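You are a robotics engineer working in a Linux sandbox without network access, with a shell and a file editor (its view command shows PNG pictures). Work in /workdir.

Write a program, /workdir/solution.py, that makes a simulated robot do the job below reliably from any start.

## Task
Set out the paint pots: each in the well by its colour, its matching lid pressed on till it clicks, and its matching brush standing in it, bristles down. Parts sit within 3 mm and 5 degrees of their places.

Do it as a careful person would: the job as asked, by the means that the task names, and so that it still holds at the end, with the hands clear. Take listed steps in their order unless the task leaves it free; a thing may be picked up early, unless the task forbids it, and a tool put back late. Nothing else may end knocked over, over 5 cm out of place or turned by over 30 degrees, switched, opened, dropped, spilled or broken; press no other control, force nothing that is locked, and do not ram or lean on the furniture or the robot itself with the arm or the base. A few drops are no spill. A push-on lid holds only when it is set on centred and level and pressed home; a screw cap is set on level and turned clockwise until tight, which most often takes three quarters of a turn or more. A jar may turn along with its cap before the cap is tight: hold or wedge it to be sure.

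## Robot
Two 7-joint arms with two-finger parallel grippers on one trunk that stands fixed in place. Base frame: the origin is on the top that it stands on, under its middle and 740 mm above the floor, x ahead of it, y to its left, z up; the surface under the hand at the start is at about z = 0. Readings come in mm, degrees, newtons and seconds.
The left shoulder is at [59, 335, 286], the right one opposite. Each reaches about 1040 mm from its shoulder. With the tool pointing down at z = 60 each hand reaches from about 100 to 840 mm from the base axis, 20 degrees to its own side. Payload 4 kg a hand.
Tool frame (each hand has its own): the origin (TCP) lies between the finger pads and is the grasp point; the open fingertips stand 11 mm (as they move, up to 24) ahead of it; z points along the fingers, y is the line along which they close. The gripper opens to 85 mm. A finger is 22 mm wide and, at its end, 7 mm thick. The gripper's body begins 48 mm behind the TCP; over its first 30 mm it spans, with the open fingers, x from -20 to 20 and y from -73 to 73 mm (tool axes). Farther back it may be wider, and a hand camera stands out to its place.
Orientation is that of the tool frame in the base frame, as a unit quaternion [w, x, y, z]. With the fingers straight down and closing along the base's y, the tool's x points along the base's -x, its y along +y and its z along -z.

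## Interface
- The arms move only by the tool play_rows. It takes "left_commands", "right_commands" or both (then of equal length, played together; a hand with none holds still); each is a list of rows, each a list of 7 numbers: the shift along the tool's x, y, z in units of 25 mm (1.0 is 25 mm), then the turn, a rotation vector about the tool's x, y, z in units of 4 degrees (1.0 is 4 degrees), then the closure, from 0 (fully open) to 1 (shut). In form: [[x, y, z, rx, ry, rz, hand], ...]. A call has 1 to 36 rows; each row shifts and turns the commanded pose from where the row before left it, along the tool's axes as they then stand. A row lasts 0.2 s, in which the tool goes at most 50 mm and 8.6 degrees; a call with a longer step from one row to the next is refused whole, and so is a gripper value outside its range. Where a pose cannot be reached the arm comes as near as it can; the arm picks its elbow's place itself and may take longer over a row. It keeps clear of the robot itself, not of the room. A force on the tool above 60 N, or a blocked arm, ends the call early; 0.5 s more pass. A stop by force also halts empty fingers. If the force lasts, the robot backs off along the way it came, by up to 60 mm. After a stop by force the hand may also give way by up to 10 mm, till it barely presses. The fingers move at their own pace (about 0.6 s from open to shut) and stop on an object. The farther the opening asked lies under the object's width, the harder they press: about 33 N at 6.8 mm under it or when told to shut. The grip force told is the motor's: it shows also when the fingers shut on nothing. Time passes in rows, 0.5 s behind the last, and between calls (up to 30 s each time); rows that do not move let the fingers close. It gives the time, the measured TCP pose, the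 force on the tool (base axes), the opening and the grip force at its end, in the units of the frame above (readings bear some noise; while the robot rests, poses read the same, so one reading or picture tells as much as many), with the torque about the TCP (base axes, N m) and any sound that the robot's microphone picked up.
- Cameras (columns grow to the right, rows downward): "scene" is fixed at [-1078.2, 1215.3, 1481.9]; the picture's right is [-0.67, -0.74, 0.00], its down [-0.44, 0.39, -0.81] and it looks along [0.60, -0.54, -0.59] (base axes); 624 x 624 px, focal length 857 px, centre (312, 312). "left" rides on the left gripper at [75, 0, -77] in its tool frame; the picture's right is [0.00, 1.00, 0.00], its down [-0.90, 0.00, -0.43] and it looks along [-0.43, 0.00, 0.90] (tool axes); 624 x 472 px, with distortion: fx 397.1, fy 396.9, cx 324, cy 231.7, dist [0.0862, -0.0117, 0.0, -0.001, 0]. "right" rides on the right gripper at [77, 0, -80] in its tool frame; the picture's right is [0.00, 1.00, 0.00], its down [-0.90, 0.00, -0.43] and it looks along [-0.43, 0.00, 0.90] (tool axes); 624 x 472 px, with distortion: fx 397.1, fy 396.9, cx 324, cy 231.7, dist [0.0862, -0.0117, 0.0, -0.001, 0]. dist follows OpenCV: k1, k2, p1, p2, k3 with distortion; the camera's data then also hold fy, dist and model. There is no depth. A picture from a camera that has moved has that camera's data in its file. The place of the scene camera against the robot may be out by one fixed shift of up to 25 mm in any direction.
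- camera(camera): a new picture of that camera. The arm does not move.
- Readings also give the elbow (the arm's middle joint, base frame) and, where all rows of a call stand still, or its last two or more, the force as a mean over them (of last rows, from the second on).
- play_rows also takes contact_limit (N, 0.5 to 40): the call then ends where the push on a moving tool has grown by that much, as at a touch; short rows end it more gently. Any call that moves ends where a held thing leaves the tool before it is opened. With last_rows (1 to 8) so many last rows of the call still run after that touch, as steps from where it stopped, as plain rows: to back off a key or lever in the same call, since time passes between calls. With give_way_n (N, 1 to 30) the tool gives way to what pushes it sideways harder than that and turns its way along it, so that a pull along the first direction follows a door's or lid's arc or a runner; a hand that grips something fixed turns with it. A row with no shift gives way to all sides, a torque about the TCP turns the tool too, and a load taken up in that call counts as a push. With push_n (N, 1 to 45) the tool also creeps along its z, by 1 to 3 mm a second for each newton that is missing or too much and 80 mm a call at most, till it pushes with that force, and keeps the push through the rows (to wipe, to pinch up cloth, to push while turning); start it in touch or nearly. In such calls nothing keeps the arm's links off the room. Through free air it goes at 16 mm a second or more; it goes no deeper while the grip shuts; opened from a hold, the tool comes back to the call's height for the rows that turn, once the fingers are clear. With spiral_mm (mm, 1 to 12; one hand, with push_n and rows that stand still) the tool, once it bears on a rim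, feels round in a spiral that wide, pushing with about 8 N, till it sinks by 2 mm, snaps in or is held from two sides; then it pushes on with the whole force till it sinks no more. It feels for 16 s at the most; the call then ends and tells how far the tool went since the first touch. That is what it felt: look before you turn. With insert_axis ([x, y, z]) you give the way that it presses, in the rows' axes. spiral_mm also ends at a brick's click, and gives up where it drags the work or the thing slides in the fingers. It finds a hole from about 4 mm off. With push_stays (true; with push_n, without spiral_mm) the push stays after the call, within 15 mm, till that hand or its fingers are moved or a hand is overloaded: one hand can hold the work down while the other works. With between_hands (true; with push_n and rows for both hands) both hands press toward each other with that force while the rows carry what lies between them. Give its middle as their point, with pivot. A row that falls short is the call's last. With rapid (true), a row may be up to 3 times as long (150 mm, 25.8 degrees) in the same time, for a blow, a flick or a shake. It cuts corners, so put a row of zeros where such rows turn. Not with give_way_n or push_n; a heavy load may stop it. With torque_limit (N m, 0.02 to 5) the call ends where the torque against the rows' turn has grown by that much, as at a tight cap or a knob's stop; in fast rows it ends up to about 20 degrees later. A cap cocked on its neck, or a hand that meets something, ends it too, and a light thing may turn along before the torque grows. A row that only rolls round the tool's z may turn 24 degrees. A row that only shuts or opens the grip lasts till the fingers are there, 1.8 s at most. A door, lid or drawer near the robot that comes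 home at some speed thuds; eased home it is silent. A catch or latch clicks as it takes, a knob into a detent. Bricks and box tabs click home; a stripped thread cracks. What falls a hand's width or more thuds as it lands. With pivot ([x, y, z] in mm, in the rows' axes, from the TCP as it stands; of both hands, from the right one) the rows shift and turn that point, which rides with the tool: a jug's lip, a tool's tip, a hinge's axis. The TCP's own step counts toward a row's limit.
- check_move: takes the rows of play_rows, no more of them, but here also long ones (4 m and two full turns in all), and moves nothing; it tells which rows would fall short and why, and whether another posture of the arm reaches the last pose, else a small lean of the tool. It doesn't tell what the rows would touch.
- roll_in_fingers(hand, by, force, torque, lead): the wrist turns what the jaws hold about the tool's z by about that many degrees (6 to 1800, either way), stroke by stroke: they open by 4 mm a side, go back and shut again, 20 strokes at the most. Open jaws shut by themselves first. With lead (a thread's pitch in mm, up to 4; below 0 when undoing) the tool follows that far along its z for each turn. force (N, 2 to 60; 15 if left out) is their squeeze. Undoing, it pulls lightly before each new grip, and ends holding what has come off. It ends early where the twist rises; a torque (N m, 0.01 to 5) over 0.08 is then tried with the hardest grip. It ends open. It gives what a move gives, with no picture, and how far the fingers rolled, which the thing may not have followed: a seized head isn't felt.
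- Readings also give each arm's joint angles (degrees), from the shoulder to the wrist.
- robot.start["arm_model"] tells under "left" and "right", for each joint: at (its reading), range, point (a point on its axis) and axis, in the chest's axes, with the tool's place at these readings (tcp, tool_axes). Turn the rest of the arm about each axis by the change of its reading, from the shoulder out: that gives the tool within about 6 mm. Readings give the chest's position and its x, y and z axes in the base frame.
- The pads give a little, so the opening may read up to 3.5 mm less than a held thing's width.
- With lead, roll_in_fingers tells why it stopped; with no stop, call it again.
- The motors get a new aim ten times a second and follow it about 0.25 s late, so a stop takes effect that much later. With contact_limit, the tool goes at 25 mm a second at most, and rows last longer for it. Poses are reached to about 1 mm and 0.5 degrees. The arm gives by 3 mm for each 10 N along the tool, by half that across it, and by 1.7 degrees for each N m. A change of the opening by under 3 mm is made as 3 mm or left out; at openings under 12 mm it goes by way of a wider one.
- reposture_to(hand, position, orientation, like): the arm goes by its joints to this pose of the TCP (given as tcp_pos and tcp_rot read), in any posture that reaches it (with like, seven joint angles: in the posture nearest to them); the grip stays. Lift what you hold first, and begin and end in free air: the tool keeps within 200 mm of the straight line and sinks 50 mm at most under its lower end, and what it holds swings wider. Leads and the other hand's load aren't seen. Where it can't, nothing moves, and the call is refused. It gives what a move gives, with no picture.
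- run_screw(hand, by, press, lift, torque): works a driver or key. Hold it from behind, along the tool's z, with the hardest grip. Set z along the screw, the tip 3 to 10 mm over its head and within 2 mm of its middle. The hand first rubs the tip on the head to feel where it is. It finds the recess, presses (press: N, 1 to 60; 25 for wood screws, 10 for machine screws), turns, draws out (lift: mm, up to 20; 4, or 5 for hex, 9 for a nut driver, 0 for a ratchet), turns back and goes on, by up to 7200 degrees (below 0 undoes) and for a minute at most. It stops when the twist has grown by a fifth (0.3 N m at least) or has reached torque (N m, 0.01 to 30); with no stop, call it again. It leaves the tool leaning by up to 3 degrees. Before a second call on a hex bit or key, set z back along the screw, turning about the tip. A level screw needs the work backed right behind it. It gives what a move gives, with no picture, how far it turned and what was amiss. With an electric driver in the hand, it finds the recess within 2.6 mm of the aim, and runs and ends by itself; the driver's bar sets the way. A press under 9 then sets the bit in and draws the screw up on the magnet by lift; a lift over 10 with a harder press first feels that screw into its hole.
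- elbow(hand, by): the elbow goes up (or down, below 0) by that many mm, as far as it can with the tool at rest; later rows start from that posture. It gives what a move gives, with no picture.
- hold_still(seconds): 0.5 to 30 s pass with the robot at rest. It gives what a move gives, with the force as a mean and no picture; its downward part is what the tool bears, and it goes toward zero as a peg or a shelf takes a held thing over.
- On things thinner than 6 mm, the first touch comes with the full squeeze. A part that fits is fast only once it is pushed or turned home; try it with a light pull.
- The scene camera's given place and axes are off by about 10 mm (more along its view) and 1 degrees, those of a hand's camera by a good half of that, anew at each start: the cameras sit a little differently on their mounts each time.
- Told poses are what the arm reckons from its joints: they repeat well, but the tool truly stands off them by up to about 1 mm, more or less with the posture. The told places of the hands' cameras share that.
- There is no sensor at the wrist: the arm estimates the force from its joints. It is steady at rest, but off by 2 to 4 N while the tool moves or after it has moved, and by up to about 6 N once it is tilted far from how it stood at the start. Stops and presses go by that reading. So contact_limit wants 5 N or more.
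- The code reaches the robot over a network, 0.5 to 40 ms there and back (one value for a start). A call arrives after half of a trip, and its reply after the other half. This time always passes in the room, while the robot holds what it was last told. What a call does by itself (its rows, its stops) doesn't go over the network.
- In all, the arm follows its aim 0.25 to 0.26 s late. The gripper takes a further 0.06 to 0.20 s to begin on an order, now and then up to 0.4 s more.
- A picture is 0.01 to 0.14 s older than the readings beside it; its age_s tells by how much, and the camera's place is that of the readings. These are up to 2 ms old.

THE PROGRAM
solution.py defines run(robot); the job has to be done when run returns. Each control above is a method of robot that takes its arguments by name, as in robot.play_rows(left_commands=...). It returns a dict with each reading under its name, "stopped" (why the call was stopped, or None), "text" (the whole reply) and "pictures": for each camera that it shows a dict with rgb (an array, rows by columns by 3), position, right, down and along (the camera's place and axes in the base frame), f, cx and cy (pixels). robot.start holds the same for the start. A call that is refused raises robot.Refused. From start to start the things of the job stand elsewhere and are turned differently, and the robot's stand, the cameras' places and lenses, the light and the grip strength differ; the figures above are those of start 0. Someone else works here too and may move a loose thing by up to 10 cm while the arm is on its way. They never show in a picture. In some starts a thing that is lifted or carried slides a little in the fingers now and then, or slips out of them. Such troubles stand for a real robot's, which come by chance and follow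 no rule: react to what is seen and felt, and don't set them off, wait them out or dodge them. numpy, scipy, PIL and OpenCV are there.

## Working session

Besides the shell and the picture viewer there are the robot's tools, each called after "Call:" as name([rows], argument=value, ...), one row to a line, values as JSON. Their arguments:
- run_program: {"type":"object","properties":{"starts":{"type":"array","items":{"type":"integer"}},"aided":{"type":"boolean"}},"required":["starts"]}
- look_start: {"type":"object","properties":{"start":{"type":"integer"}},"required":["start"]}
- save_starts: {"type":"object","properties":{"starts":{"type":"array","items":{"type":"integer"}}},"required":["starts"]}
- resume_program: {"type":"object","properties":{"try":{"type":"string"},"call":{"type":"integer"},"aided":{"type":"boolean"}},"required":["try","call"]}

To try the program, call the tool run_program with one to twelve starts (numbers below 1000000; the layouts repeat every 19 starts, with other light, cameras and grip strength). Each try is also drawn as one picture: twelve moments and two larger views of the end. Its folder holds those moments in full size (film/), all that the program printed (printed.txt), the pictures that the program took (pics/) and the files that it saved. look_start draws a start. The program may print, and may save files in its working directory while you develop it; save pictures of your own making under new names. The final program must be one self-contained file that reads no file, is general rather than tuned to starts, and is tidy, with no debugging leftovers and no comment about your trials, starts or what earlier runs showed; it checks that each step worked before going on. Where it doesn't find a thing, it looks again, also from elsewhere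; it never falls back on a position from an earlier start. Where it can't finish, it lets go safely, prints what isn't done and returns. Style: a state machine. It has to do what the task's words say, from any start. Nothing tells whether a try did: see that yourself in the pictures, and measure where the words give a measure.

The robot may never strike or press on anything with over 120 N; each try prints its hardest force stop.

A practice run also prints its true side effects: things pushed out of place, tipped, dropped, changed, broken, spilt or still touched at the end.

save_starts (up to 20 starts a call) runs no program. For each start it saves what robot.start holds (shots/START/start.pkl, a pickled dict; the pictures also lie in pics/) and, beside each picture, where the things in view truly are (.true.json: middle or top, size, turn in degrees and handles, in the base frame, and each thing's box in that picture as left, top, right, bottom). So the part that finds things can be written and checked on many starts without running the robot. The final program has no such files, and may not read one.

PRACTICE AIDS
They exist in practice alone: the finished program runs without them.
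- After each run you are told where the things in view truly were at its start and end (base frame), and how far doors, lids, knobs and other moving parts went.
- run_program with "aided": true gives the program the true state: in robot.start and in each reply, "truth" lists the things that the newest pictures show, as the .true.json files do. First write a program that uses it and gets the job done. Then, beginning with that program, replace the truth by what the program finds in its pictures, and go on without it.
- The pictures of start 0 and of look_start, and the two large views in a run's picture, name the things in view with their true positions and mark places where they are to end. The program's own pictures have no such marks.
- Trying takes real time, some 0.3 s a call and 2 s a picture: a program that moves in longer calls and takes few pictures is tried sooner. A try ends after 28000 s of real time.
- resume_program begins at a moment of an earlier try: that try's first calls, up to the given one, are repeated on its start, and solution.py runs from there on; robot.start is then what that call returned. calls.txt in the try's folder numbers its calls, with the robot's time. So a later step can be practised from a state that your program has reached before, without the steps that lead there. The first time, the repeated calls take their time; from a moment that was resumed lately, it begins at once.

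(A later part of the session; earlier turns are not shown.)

View /workdir/runs/027_start1017/film.png

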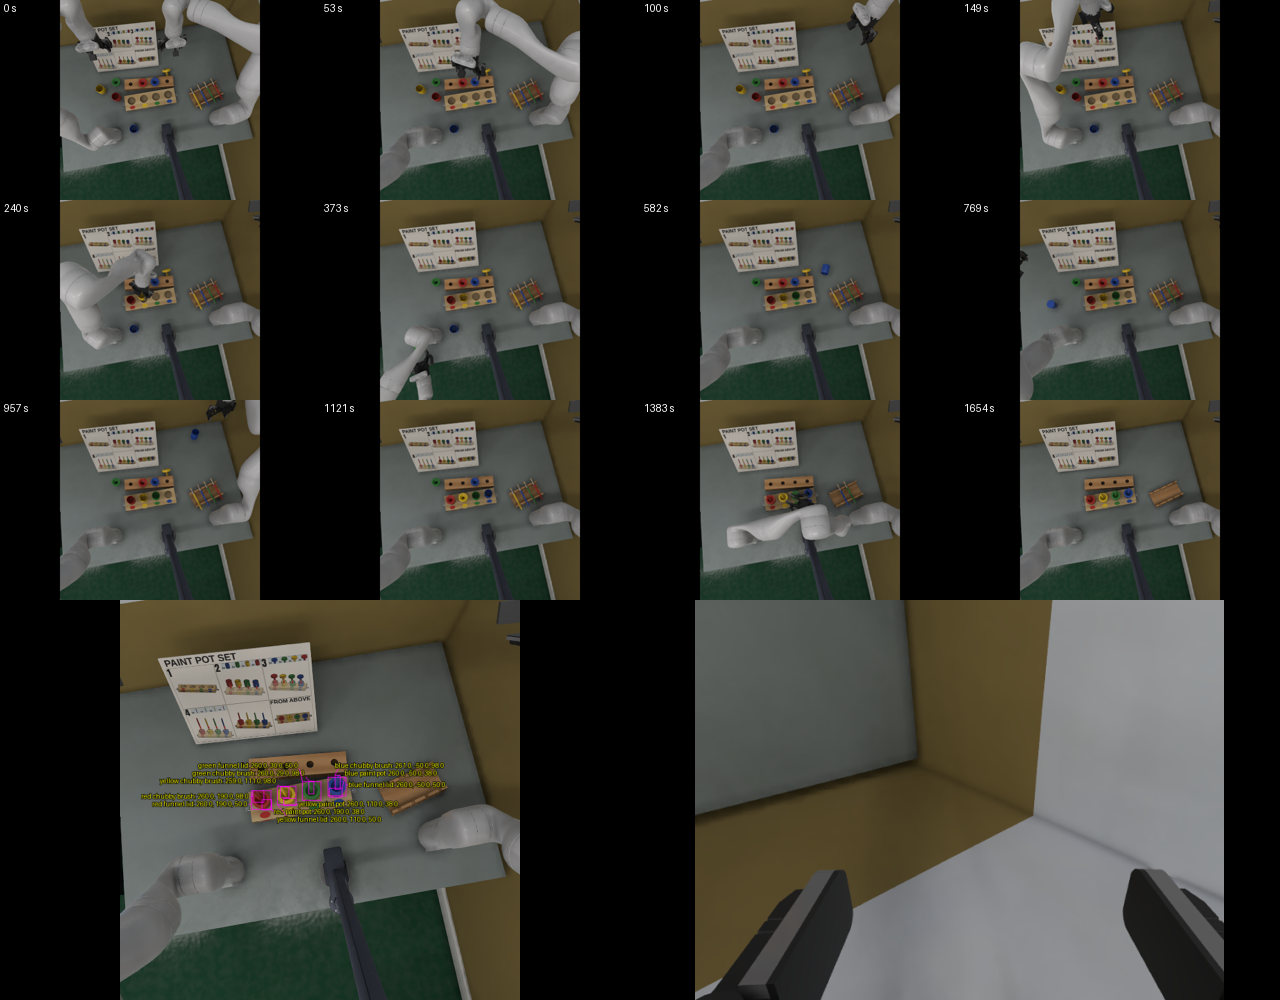

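```bash
cd /workdir; ls runs/027_start1017 | head; ls runs/027_start1017/film | head -30; ls runs/027_start1017/pics | wc -l; cat dev/ul.py dev/mont.py; head -c 1500 runs/027_start1017/calls.txt; grep -n "left the tool\|thud" runs/027_start1017/calls.txt | cut -c1-300
```

```text
calls.txt
film
film.png
pics
printed.txt
solution.py
00_0s.png
01_53s.png
02_100s.png
03_149s.png
04_240s.png
05_373s.png
06_582s.png
07_769s.png
08_957s.png
09_1121s.png
10_1383s.png
11_1654s.png
408
# unaided run loader (no dbg.pkl): pictures from png+json, calibrated on the first views
from rl import *
import json
class URun:
    def __init__(s,pat):
        s.dir=sorted(glob.glob('/workdir/runs/'+pat+'*'))[-1]
        s.files=[f for f in sorted(glob.glob(s.dir+'/pics/*.png'),key=lambda f:int(os.path.basename(f).split('_')[0])) if not os.path.basename(f).startswith('000_')]
        s.calls=[int(l.split()[0]) for l in open(s.dir+'/calls.txt') if 'camera' in l]
        s.cams={h:Camera() for h in HANDS}; s.scene=Scene()
    def pic(s,k,opening=85):
        f=s.files[k]; d=json.load(open(f[:-3]+'json')); hand=f[:-4].split('_')[-1]
        d['rgb']=cv2.imread(f)[...,::-1].copy()
        r,dn,al=(np.array(d[x]) for x in('right','down','along'))
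        tool=np.c_[unit(-.9*dn-.43*al),r,unit(-.43*dn+.9*al)]
        p=Picture(d,s.cams[hand],np.array(d['position'])-tool@CAMERA_PLACE,tool,opening); p.n=int(os.path.basename(f).split('_')[0]); p.hand=hand; return p
    def calib(s):
        P=[s.pic(k) for k in range(16)]
        for h in HANDS:
            Q=[p for p in P if p.hand==h]
            while not find_tray(Q[0],s.scene): Q.pop(0)
            for n in range(2,7): a=calibrate(Q[:n],s.scene,[20,20,3])
        return s
import sys,cv2,numpy as np,os
def mont(files,out,cols=2,scale=1.0):
    ims=[]
    for f in files:
        im=cv2.imread(f) if isinstance(f,str) else f
        im=cv2.resize(im,None,fx=scale,fy=scale,interpolation=cv2.INTER_AREA if scale<1 else cv2.INTER_CUBIC)
        if isinstance(f,str): cv2.putText(im,os.path.basename(f),(4,14),0,0.45,(255,255,255),1)
        ims.append(im)
    h=max(i.shape[0] for i in ims); w=max(i.shape[1] for i in ims)
    rows=(len(ims)+cols-1)//cols
    M=np.zeros((rows*h,cols*w,3),np.uint8)
    for k,i in enumerate(ims): M[k//cols*h:k//cols*h+i.shape[0],k%cols*w:k%cols*w+i.shape[1]]=i
    cv2.imwrite(out,M)
if __name__=='__main__':
    mont(sys.argv[4:],sys.argv[1],int(sys.argv[2]),float(sys.argv[3]))
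1 0.9 s play_rows
2 2.3 s play_rows
3 5.5 s reposture_to
4 9.2 s reposture_to
5 10.2 s hold_still
6 10.2 s camera
7 13.6 s reposture_to
8 14.6 s hold_still
9 14.6 s camera
10 22.5 s reposture_to
11 23.5 s hold_still
12 23.5 s camera
13 27.5 s reposture_to
14 28.5 s hold_still
15 28.5 s camera
16 34.5 s reposture_to
17 35.5 s hold_still
18 35.5 s camera
19 40.8 s reposture_to
20 45.7 s reposture_to
21 46.7 s hold_still
22 46.7 s camera
23 50.2 s reposture_to
24 53.0 s reposture_to
25 54.0 s hold_still
26 54.0 s camera
27 57.9 s reposture_to
28 58.9 s hold_still
29 58.9 s camera
30 65.9 s reposture_to
31 66.9 s hold_still
32 66.9 s camera
33 70.6 s reposture_to
34 71.6 s hold_still
35 71.6 s camera
36 75.6 s reposture_to
37 76.7 s hold_still
38 76.7 s camera
39 82.5 s reposture_to
40 88.2 s reposture_to
41 89.2 s hold_still
42 89.2 s camera
43 92.3 s reposture_to
44 93.3 s hold_still
45 93.3 s camera
46 97.0 s reposture_to
47 98.0 s hold_still
48 98.0 s camera
49 100.2 s reposture_to
50 101.2 s hold_still
51 101.2 s camera
52 103.3 s reposture_to
53 104.3 s hold_still
54 104.3 s camera
55 106.7 s reposture_to
56 107.7 s hold_still
57 107.7 s camera
58 112.2 s reposture_to
59 116.7 s reposture_to
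60 117.7 s hold_still
61 117.7 s camera
62 124.4 s reposture_to
63 126.6 s reposture_to
64 127.6 s hold_still
65 127.7 s camera
66 132.6 s reposture_to
67 133.6 s hold_still
68 133.6 s camera
69 136.4 s reposture_to
70 137.4 s hold_still
71 137.4 s camera
72 139.8 s reposture_to
73 140.
```

```bash
cd /workdir; awk '{printf "%s:%s:%s ", $1,$2,substr($4,1,4)} NR%14==0{print ""}' runs/027_start1017/calls.txt | sed -n 9,46p; ls runs/027_start1017/pics/*.png | xargs -n1 basename | tr '\n' ' ' | head -c 2600
```

```text
113:213.7:play 114:214.8:play 115:215.5:play 116:216.6:hold 117:216.6:came 118:219.4:repo 119:222.1:repo 120:224.6:repo 121:225.6:hold 122:225.6:came 123:228.1:repo 124:229.0:play 125:230.0:hold 126:230.0:came 
127:230.8:play 128:233.3:play 129:234.5:play 130:236.4:play 131:239.2:repo 132:240.2:hold 133:240.2:came 134:243.3:play 135:244.3:hold 136:244.3:came 137:245.1:play 138:246.8:play 139:247.9:play 140:249.2:play 
141:250.0:play 142:251.0:hold 143:251.0:came 144:255.1:repo 145:256.0:play 146:257.0:hold 147:257.0:came 148:260.2:repo 149:261.1:play 150:262.1:hold 151:262.1:came 152:263.1:play 153:265.6:play 154:266.8:play 
155:268.7:play 156:270.1:repo 157:274.2:repo 158:275.3:play 159:276.3:hold 160:276.3:came 161:279.6:repo 162:280.6:hold 163:280.6:came 164:282.2:repo 165:283.2:hold 166:283.2:came 167:285.5:repo 168:286.5:hold 
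169:286.5:came 170:288.5:repo 171:289.5:hold 172:289.5:came 173:293.6:repo 174:294.6:hold 175:294.6:came 176:301.3:repo 177:303.6:repo 178:304.8:play 179:305.8:hold 180:305.8:came 181:309.5:repo 182:310.5:hold 
183:310.5:came 184:312.9:repo 185:313.9:hold 186:313.9:came 187:316.2:repo 188:317.2:hold 189:317.2:came 190:320.0:repo 191:321.0:hold 192:321.0:came 193:325.9:repo 194:326.9:hold 195:326.9:came 196:331.1:repo 
197:334.1:repo 198:335.1:hold 199:335.1:came 200:338.8:repo 201:340.9:repo 202:341.9:hold 203:341.9:came 204:350.4:repo 205:353.5:repo 206:354.5:hold 207:354.5:came 208:359.2:repo 209:360.2:hold 210:360.2:came 
211:368.8:repo 212:369.9:play 213:370.9:hold 214:370.9:came 215:372.5:play 216:375.0:play 217:376.3:play 218:378.3:play 219:382.2:repo 220:386.6:repo 221:391.0:repo 222:392.3:play 223:393.3:hold 224:393.3:came 
225:396.9:repo 226:397.9:hold 227:397.9:came 228:400.1:repo 229:401.1:hold 230:401.1:came 231:403.3:repo 232:404.3:hold 233:404.3:came 234:406.2:repo 235:407.2:hold 236:407.2:came 237:409.6:repo 238:410.6:hold 
239:410.6:came 240:418.5:repo 241:420.7:repo 242:421.7:hold 243:421.7:came 244:425.5:repo 245:426.5:hold 246:426.5:came 247:428.1:repo 248:429.1:hold 249:429.1:came 250:431.4:repo 251:432.4:hold 252:432.4:came 
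253:434.4:repo 254:435.4:hold 255:435.4:came 256:440.3:repo 257:441.3:hold 258:441.3:came 259:445.3:repo 260:447.6:repo 261:448.6:hold 262:448.7:came 263:452.3:repo 264:454.4:repo 265:455.5:hold 266:455.5:came 
267:463.9:repo 268:464.9:hold 269:464.9:came 270:470.2:repo 271:471.2:hold 272:471.2:came 273:475.3:repo 274:476.2:play 275:477.2:hold 276:477.2:came 277:478.2:play 278:480.8:play 279:481.7:play 280:483.6:play 
281:487.1:repo 282:489.2:repo 283:490.2:hold 284:490.2:came 285:493.4:play 286:494.4:hold 287:494.4:came 288:495.2:play 289:496.5:play 290:498.3:play 291:499.4:play 292:500.7:play 293:501.4:play 294:502.4:hold 
295:502.5:came 296:505.9:repo 297:507.0:play 298:508.0:hold 299:508.0:came 300:511.6:repo 301:514.8:repo 302:520.7:repo 303:526.6:repo 304:527.5:play 305:528.5:hold 306:528.5:came 307:529.3:play 308:531.8:play 
309:532.9:play 310:534.9:play 311:537.2:repo 312:538.2:hold 313:538.2:came 314:539.8:repo 315:540.8:hold 316:540.8:came 317:544.8:repo 318:548.0:repo 319:550.9:repo 320:552.0:play 321:553.0:hold 322:553.0:came 
323:556.7:repo 324:560.7:repo 325:561.7:hold 326:561.7:came 327:564.1:repo 328:565.1:hold 329:565.1:came 330:567.3:repo 331:568.3:hold 332:568.3:came 333:570.2:repo 334:571.2:hold 335:571.2:came 336:573.5:repo 
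337:574.5:hold 338:574.5:came 339:582.4:repo 340:584.8:repo 341:585.8:hold 342:585.8:came 343:590.7:repo 344:591.7:hold 345:591.7:came 346:594.5:repo 347:595.5:hold 348:595.5:came 349:598.1:repo 350:599.1:hold 
351:599.1:came 352:601.7:repo 353:602.7:hold 354:602.7:came 355:607.6:repo 356:608.6:hold 357:608.6:came 358:617.1:repo 359:619.7:repo 360:620.7:hold 361:620.7:came 362:623.3:repo 363:625.3:repo 364:626.3:hold 
365:626.3:came 366:634.7:repo 367:637.2:repo 368:638.2:hold 369:638.2:came 370:644.4:repo 371:645.4:hold 372:645.4:came 373:648.5:repo 374:649.4:play 375:650.4:hold 376:650.4:came 377:651.9:play 378:654.2:play 
379:655.3:play 380:657.2:play 381:659.9:repo 382:663.9:repo 383:665.8:repo 384:669.6:repo 385:670.6:hold 386:670.6:came 387:672.3:repo 388:673.3:hold 389:673.3:came 390:675.6:repo 391:676.7:hold 392:676.7:came 
393:678.8:repo 394:679.8:hold 395:679.8:came 396:683.8:play 397:684.8:hold 398:684.8:came 399:686.4:play 400:687.7:play 401:688.4:play 402:694.3:repo 403:699.1:repo 404:703.3:repo 405:704.3:hold 406:704.4:came 
407:708.0:play 408:710.5:play 409:711.6:play 410:712.7:play 411:714.2:play 412:715.1:play 413:717.9:repo 414:720.6:repo 415:723.6:repo 416:724.6:hold 417:724.6:came 418:730.1:repo 419:731.1:hold 420:731.1:came 
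421:737.0:repo 422:738.0:hold 423:738.0:came 424:769.2:repo 425:775.6:repo 426:778.5:repo 427:781.3:repo 428:782.2:play 429:783.2:hold 430:783.2:came 431:785.5:play 432:788.6:play 433:789.5:play 434:791.4:play 
435:797.8:repo 436:799.3:repo 437:800.3:hold 438:800.3:came 439:803.7:play 440:806.3:play 441:807.2:play 442:808.4:play 443:809.7:play 444:810.8:play 445:812.5:repo 446:813.6:play 447:814.6:hold 448:814.6:came 
449:820.0:repo 450:821.0:hold 451:821.0:came 452:829.5:repo 453:830.5:hold 454:830.5:came 455:834.6:repo 456:835.5:play 457:836.5:hold 458:836.5:came 459:837.8:play 460:840.3:play 461:841.5:play 462:843.4:play 
463:845.3:repo 464:847.7:repo 465:850.3:repo 466:852.2:repo 467:853.9:repo 468:855.6:repo 469:857.1:repo 470:861.5:repo 471:865.9:repo 472:867.0:play 473:868.0:hold 474:868.0:came 475:871.3:repo 476:872.3:hold 
477:872.3:came 478:873.9:repo 479:874.9:hold 480:875.0:came 481:877.2:repo 482:878.2:hold 483:878.2:came 484:880.8:repo 485:881.8:hold 486:881.8:came 487:887.5:repo 488:888.5:hold 489:888.5:came 490:895.2:repo 
491:897.4:repo 492:898.4:hold 493:898.4:came 494:903.4:repo 495:904.4:hold 496:904.4:came 497:907.0:repo 498:908.0:hold 499:908.0:came 500:910.4:repo 501:911.4:hold 502:911.4:came 503:914.0:repo 504:915.0:hold 
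505:915.0:came 506:919.9:repo 507:920.9:hold 508:920.9:came 509:929.2:repo 510:931.9:repo 511:932.9:hold 512:932.9:came 513:935.5:repo 514:937.5:repo 515:938.5:hold 516:938.5:came 517:946.5:repo 518:949.9:repo 
519:950.9:hold 520:950.9:came 521:957.4:repo 522:963.0:repo 523:964.0:hold 524:964.0:came 525:969.5:repo 526:976.5:repo 527:977.6:play 528:978.6:hold 529:978.6:came 530:979.4:play 531:981.9:play 532:983.0:play 
533:984.9:play 534:988.0:repo 535:989.0:hold 536:989.0:came 537:992.2:play 538:993.2:hold 539:993.2:came 540:994.2:play 541:995.2:hold 542:995.2:came 543:996.0:play 544:997.9:play 545:998.8:play 546:999.9:play 
547:1001.2:play 548:1002.2:hold 549:1002.2:came 550:1004.4:repo 551:1006.4:repo 552:1009.7:repo 553:1010.7:hold 554:1010.7:came 555:1014.0:repo 556:1016.2:repo 557:1018.5:repo 558:1019.2:play 559:1020.2:hold 560:1020.2:came 
561:1021.0:play 562:1023.5:play 563:1025.0:play 564:1026.7:play 565:1028.1:repo 566:1029.1:hold 567:1029.1:came 568:1031.9:play 569:1032.9:hold 570:1032.9:came 571:1034.7:play 572:1036.1:play 573:1036.9:play 574:1038.4:play 
575:1039.7:play 576:1040.7:repo 577:1041.4:play 578:1042.4:hold 579:1042.4:came 580:1043.6:play 581:1044.7:play 582:1046.2:play 583:1048.4:play 584:1050.5:play 585:1052.3:play 586:1053.6:play 587:1054.6:hold 588:1054.6:came 
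589:1056.6:repo 590:1057.7:play 591:1058.7:hold 592:1058.7:came 593:1063.9:repo 594:1066.3:repo 595:1068.7:repo 596:1069.6:play 597:1070.6:hold 598:1070.6:came 599:1071.8:play 600:1074.3:play 601:1075.9:play 602:1078.0:play 
603:1080.3:repo 604:1085.0:repo 605:1086.0:hold 606:1086.0:came 607:1089.1:play 608:1090.1:hold 609:1090.1:came 610:1090.9:play 611:1091.9:hold 612:1091.9:came 613:1092.7:play 614:1094.1:play 615:1095.2:play 616:1096.5:play 
617:1097.2:play 618:1099.7:repo 619:1100.4:play 620:1101.4:hold 621:1101.4:came 622:1102.7:play 623:1103.8:play 624:1105.1:play 625:1107.2:play 626:1108.7:play 627:1110.0:play 628:1111.0:hold 629:1111.0:came 630:1113.4:repo 
631:1114.5:play 632:1115.5:hold 633:1115.5:came 634:1121.2:repo 635:1124.7:repo 636:1128.2:repo 637:1129.1:play 638:1130.1:hold 639:1130.1:came 640:1131.1:play 641:1133.6:play 642:1135.2:play 643:1137.2:play 644:1141.5:repo 
000_left.png 000_right.png 000_scene.png 007_left.png 011_left.png 015_left.png 019_left.png 023_left.png 029_left.png 034_right.png 038_right.png 042_right.png 046_right.png 050_right.png 056_right.png 060_right.png 063_right.png 067_right.png 070_right.png 074_right.png 079_right.png 084_left.png 088_left.png 091_left.png 095_left.png 098_left.png 1001_left.png 1005_left.png 1008_left.png 1011_left.png 1014_left.png 103_left.png 108_right.png 113_left.png 117_left.png 125_right.png 133_right.png 136_right.png 145_right.png 150_left.png 155_left.png 163_left.png 166_left.png 173_left.png 178_left.png 182_left.png 192_left.png 195_left.png 199_left.png 202_left.png 205_left.png 208_left.png 214_right.png 217_right.png 220_right.png 224_right.png 227_right.png 230_right.png 235_right.png 239_left.png 244_left.png 247_left.png 251_left.png 263_left.png 266_left.png 269_left.png 272_left.png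 275_left.png 278_left.png 283_right.png 286_right.png 289_right.png 292_right.png 295_right.png 299_right.png 303_right.png 307_left.png 311_left.png 314_left.png 318_left.png 327_left.png 330_left.png 338_left.png 342_left.png 350_right.png 357_right.png 360_right.png 367_right.png 371_right.png 374_right.png 377_right.png 380_right.png 383_right.png 388_left.png 391_left.png 394_left.png 397_left.png 400_left.png 403_left.png 408_right.png 412_left.png 416_right.png 419_right.png 424_right.png 435_right.png 438_right.png 441_right.png 444_right.png 448_right.png 456_right.png 468_left.png 471_left.png 474_left.png 482_right.png 490_right.png 501_right.png 504_right.png 507_right.png 511_right.png 530_right.png 533_right.png 536_right.png 539_right.png 542_right.png 545_right.png 549_left.png 553_left.png 556_left.png 559_left.png 562_left.png 565_left.png 569_right.png 573_left.png 577_right.png 582_right.png 587_right.png 594_right.png 597_right.png 600_right.png 607_right.png 613_left.png 619_right.png 626_right.png 629_right.png 638_right.png 647_right.png 651_right.png 658_left.png 666_left.png 669_left.png 672_left.png 681_left.png 689_left.png 693_left.png 700_right.png 707_right.png 710_right.png 719_right.png 727_right.png 731_right.png 739_left.png 746_left.png 749_left.png 758_left.png 767_left.png 772_right.png 779_left.png 790_right.png 792_left.png 794_right.png 797_left.png 799_right.png 813_left.png 821_right.png 824_right.png 830_left.png 839_right.png 841_left.png 843_right.png 846_left.png 848_right.png 860_left.png 866_right.png 869_right.png 876_left.png 883_left.png 895_right.png 898_right.png 902_right.png 914_left.png 916_right.png 918_left.png 
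```

```bash
cd /workdir/runs/027_start1017/pics; python3 /workdir/dev/mont.py /workdir/pics/m1017a.png 4 0.55 150_left.png 155_left.png 239_left.png 244_left.png 247_left.png 251_left.png 307_left.png 311_left.png 314_left.png 318_left.png 342_left.png 350_right.png 357_right.png 360_right.png 416_right.png 419_right.png 424_right.png 435_right.png 438_right.png 441_right.png; python3 /workdir/dev/mont.py /workdir/pics/m1017b.png 4 0.55 444_right.png 448_right.png 456_right.png 468_left.png 471_left.png 474_left.png 482_right.png 490_right.png 501_right.png 504_right.png 507_right.png 511_right.png 573_left.png 577_right.png 582_right.png 587_right.png 594_right.png 597_right.png 600_right.png 607_right.png
```

```text
(no output)
```

View /workdir/pics/m1017a.png

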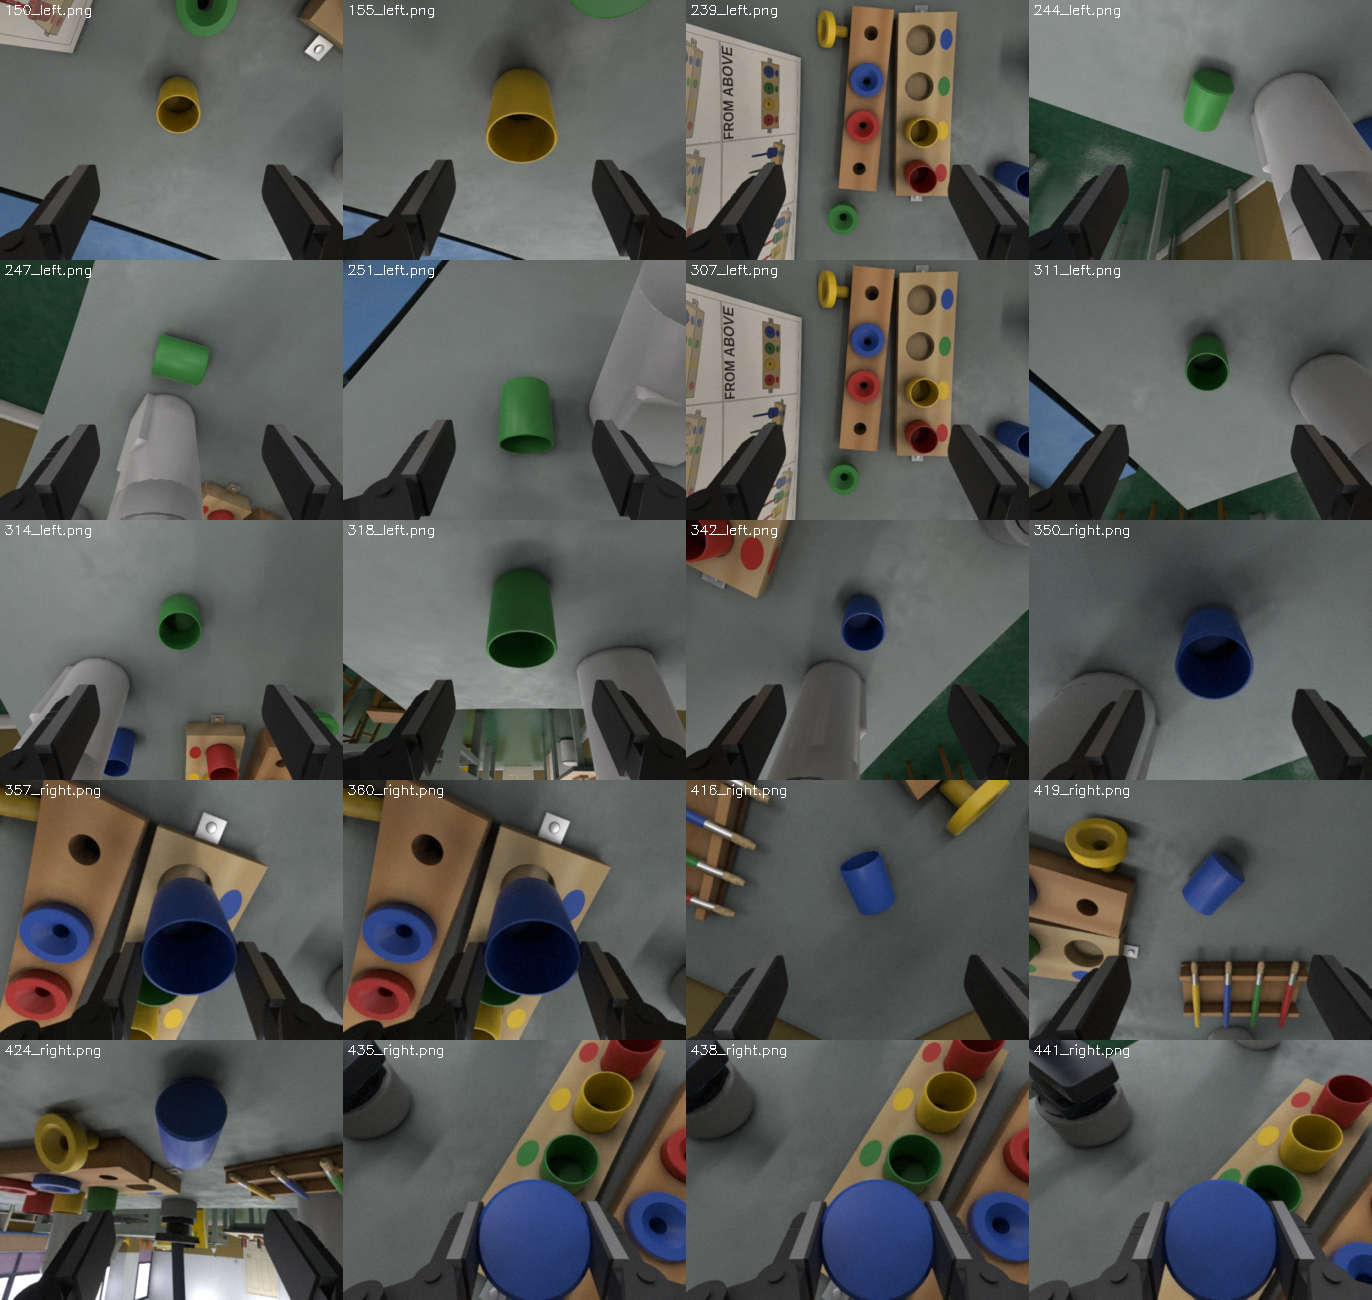

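View /workdir/pics/m1017b.png

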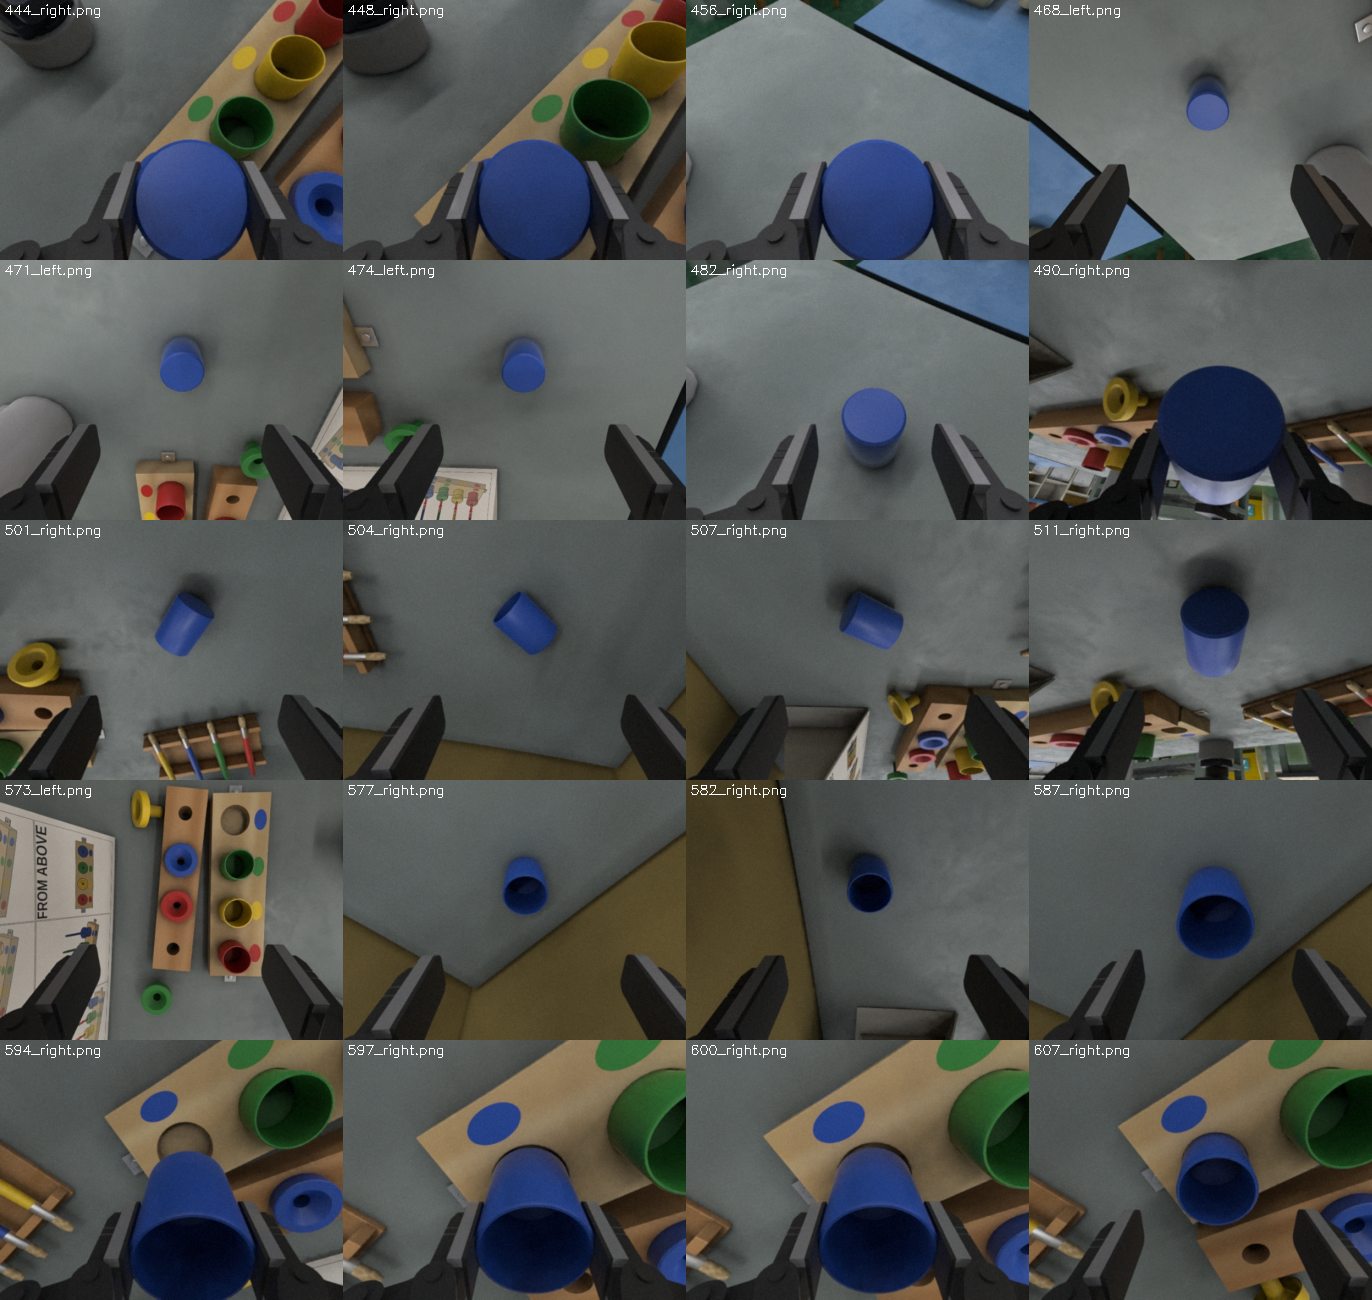

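```bash
cd /workdir; grep -c "left the tool\|slipped\|did not come up" runs/*/printed.txt | grep -v ":0" | sed 's/printed.txt//' | tr '\n' ' '
```

```text
runs/016_start214/:1 runs/016_start219/:1 runs/016_start222/:1 runs/021_start301/:1 runs/027_start1017/:4 
```

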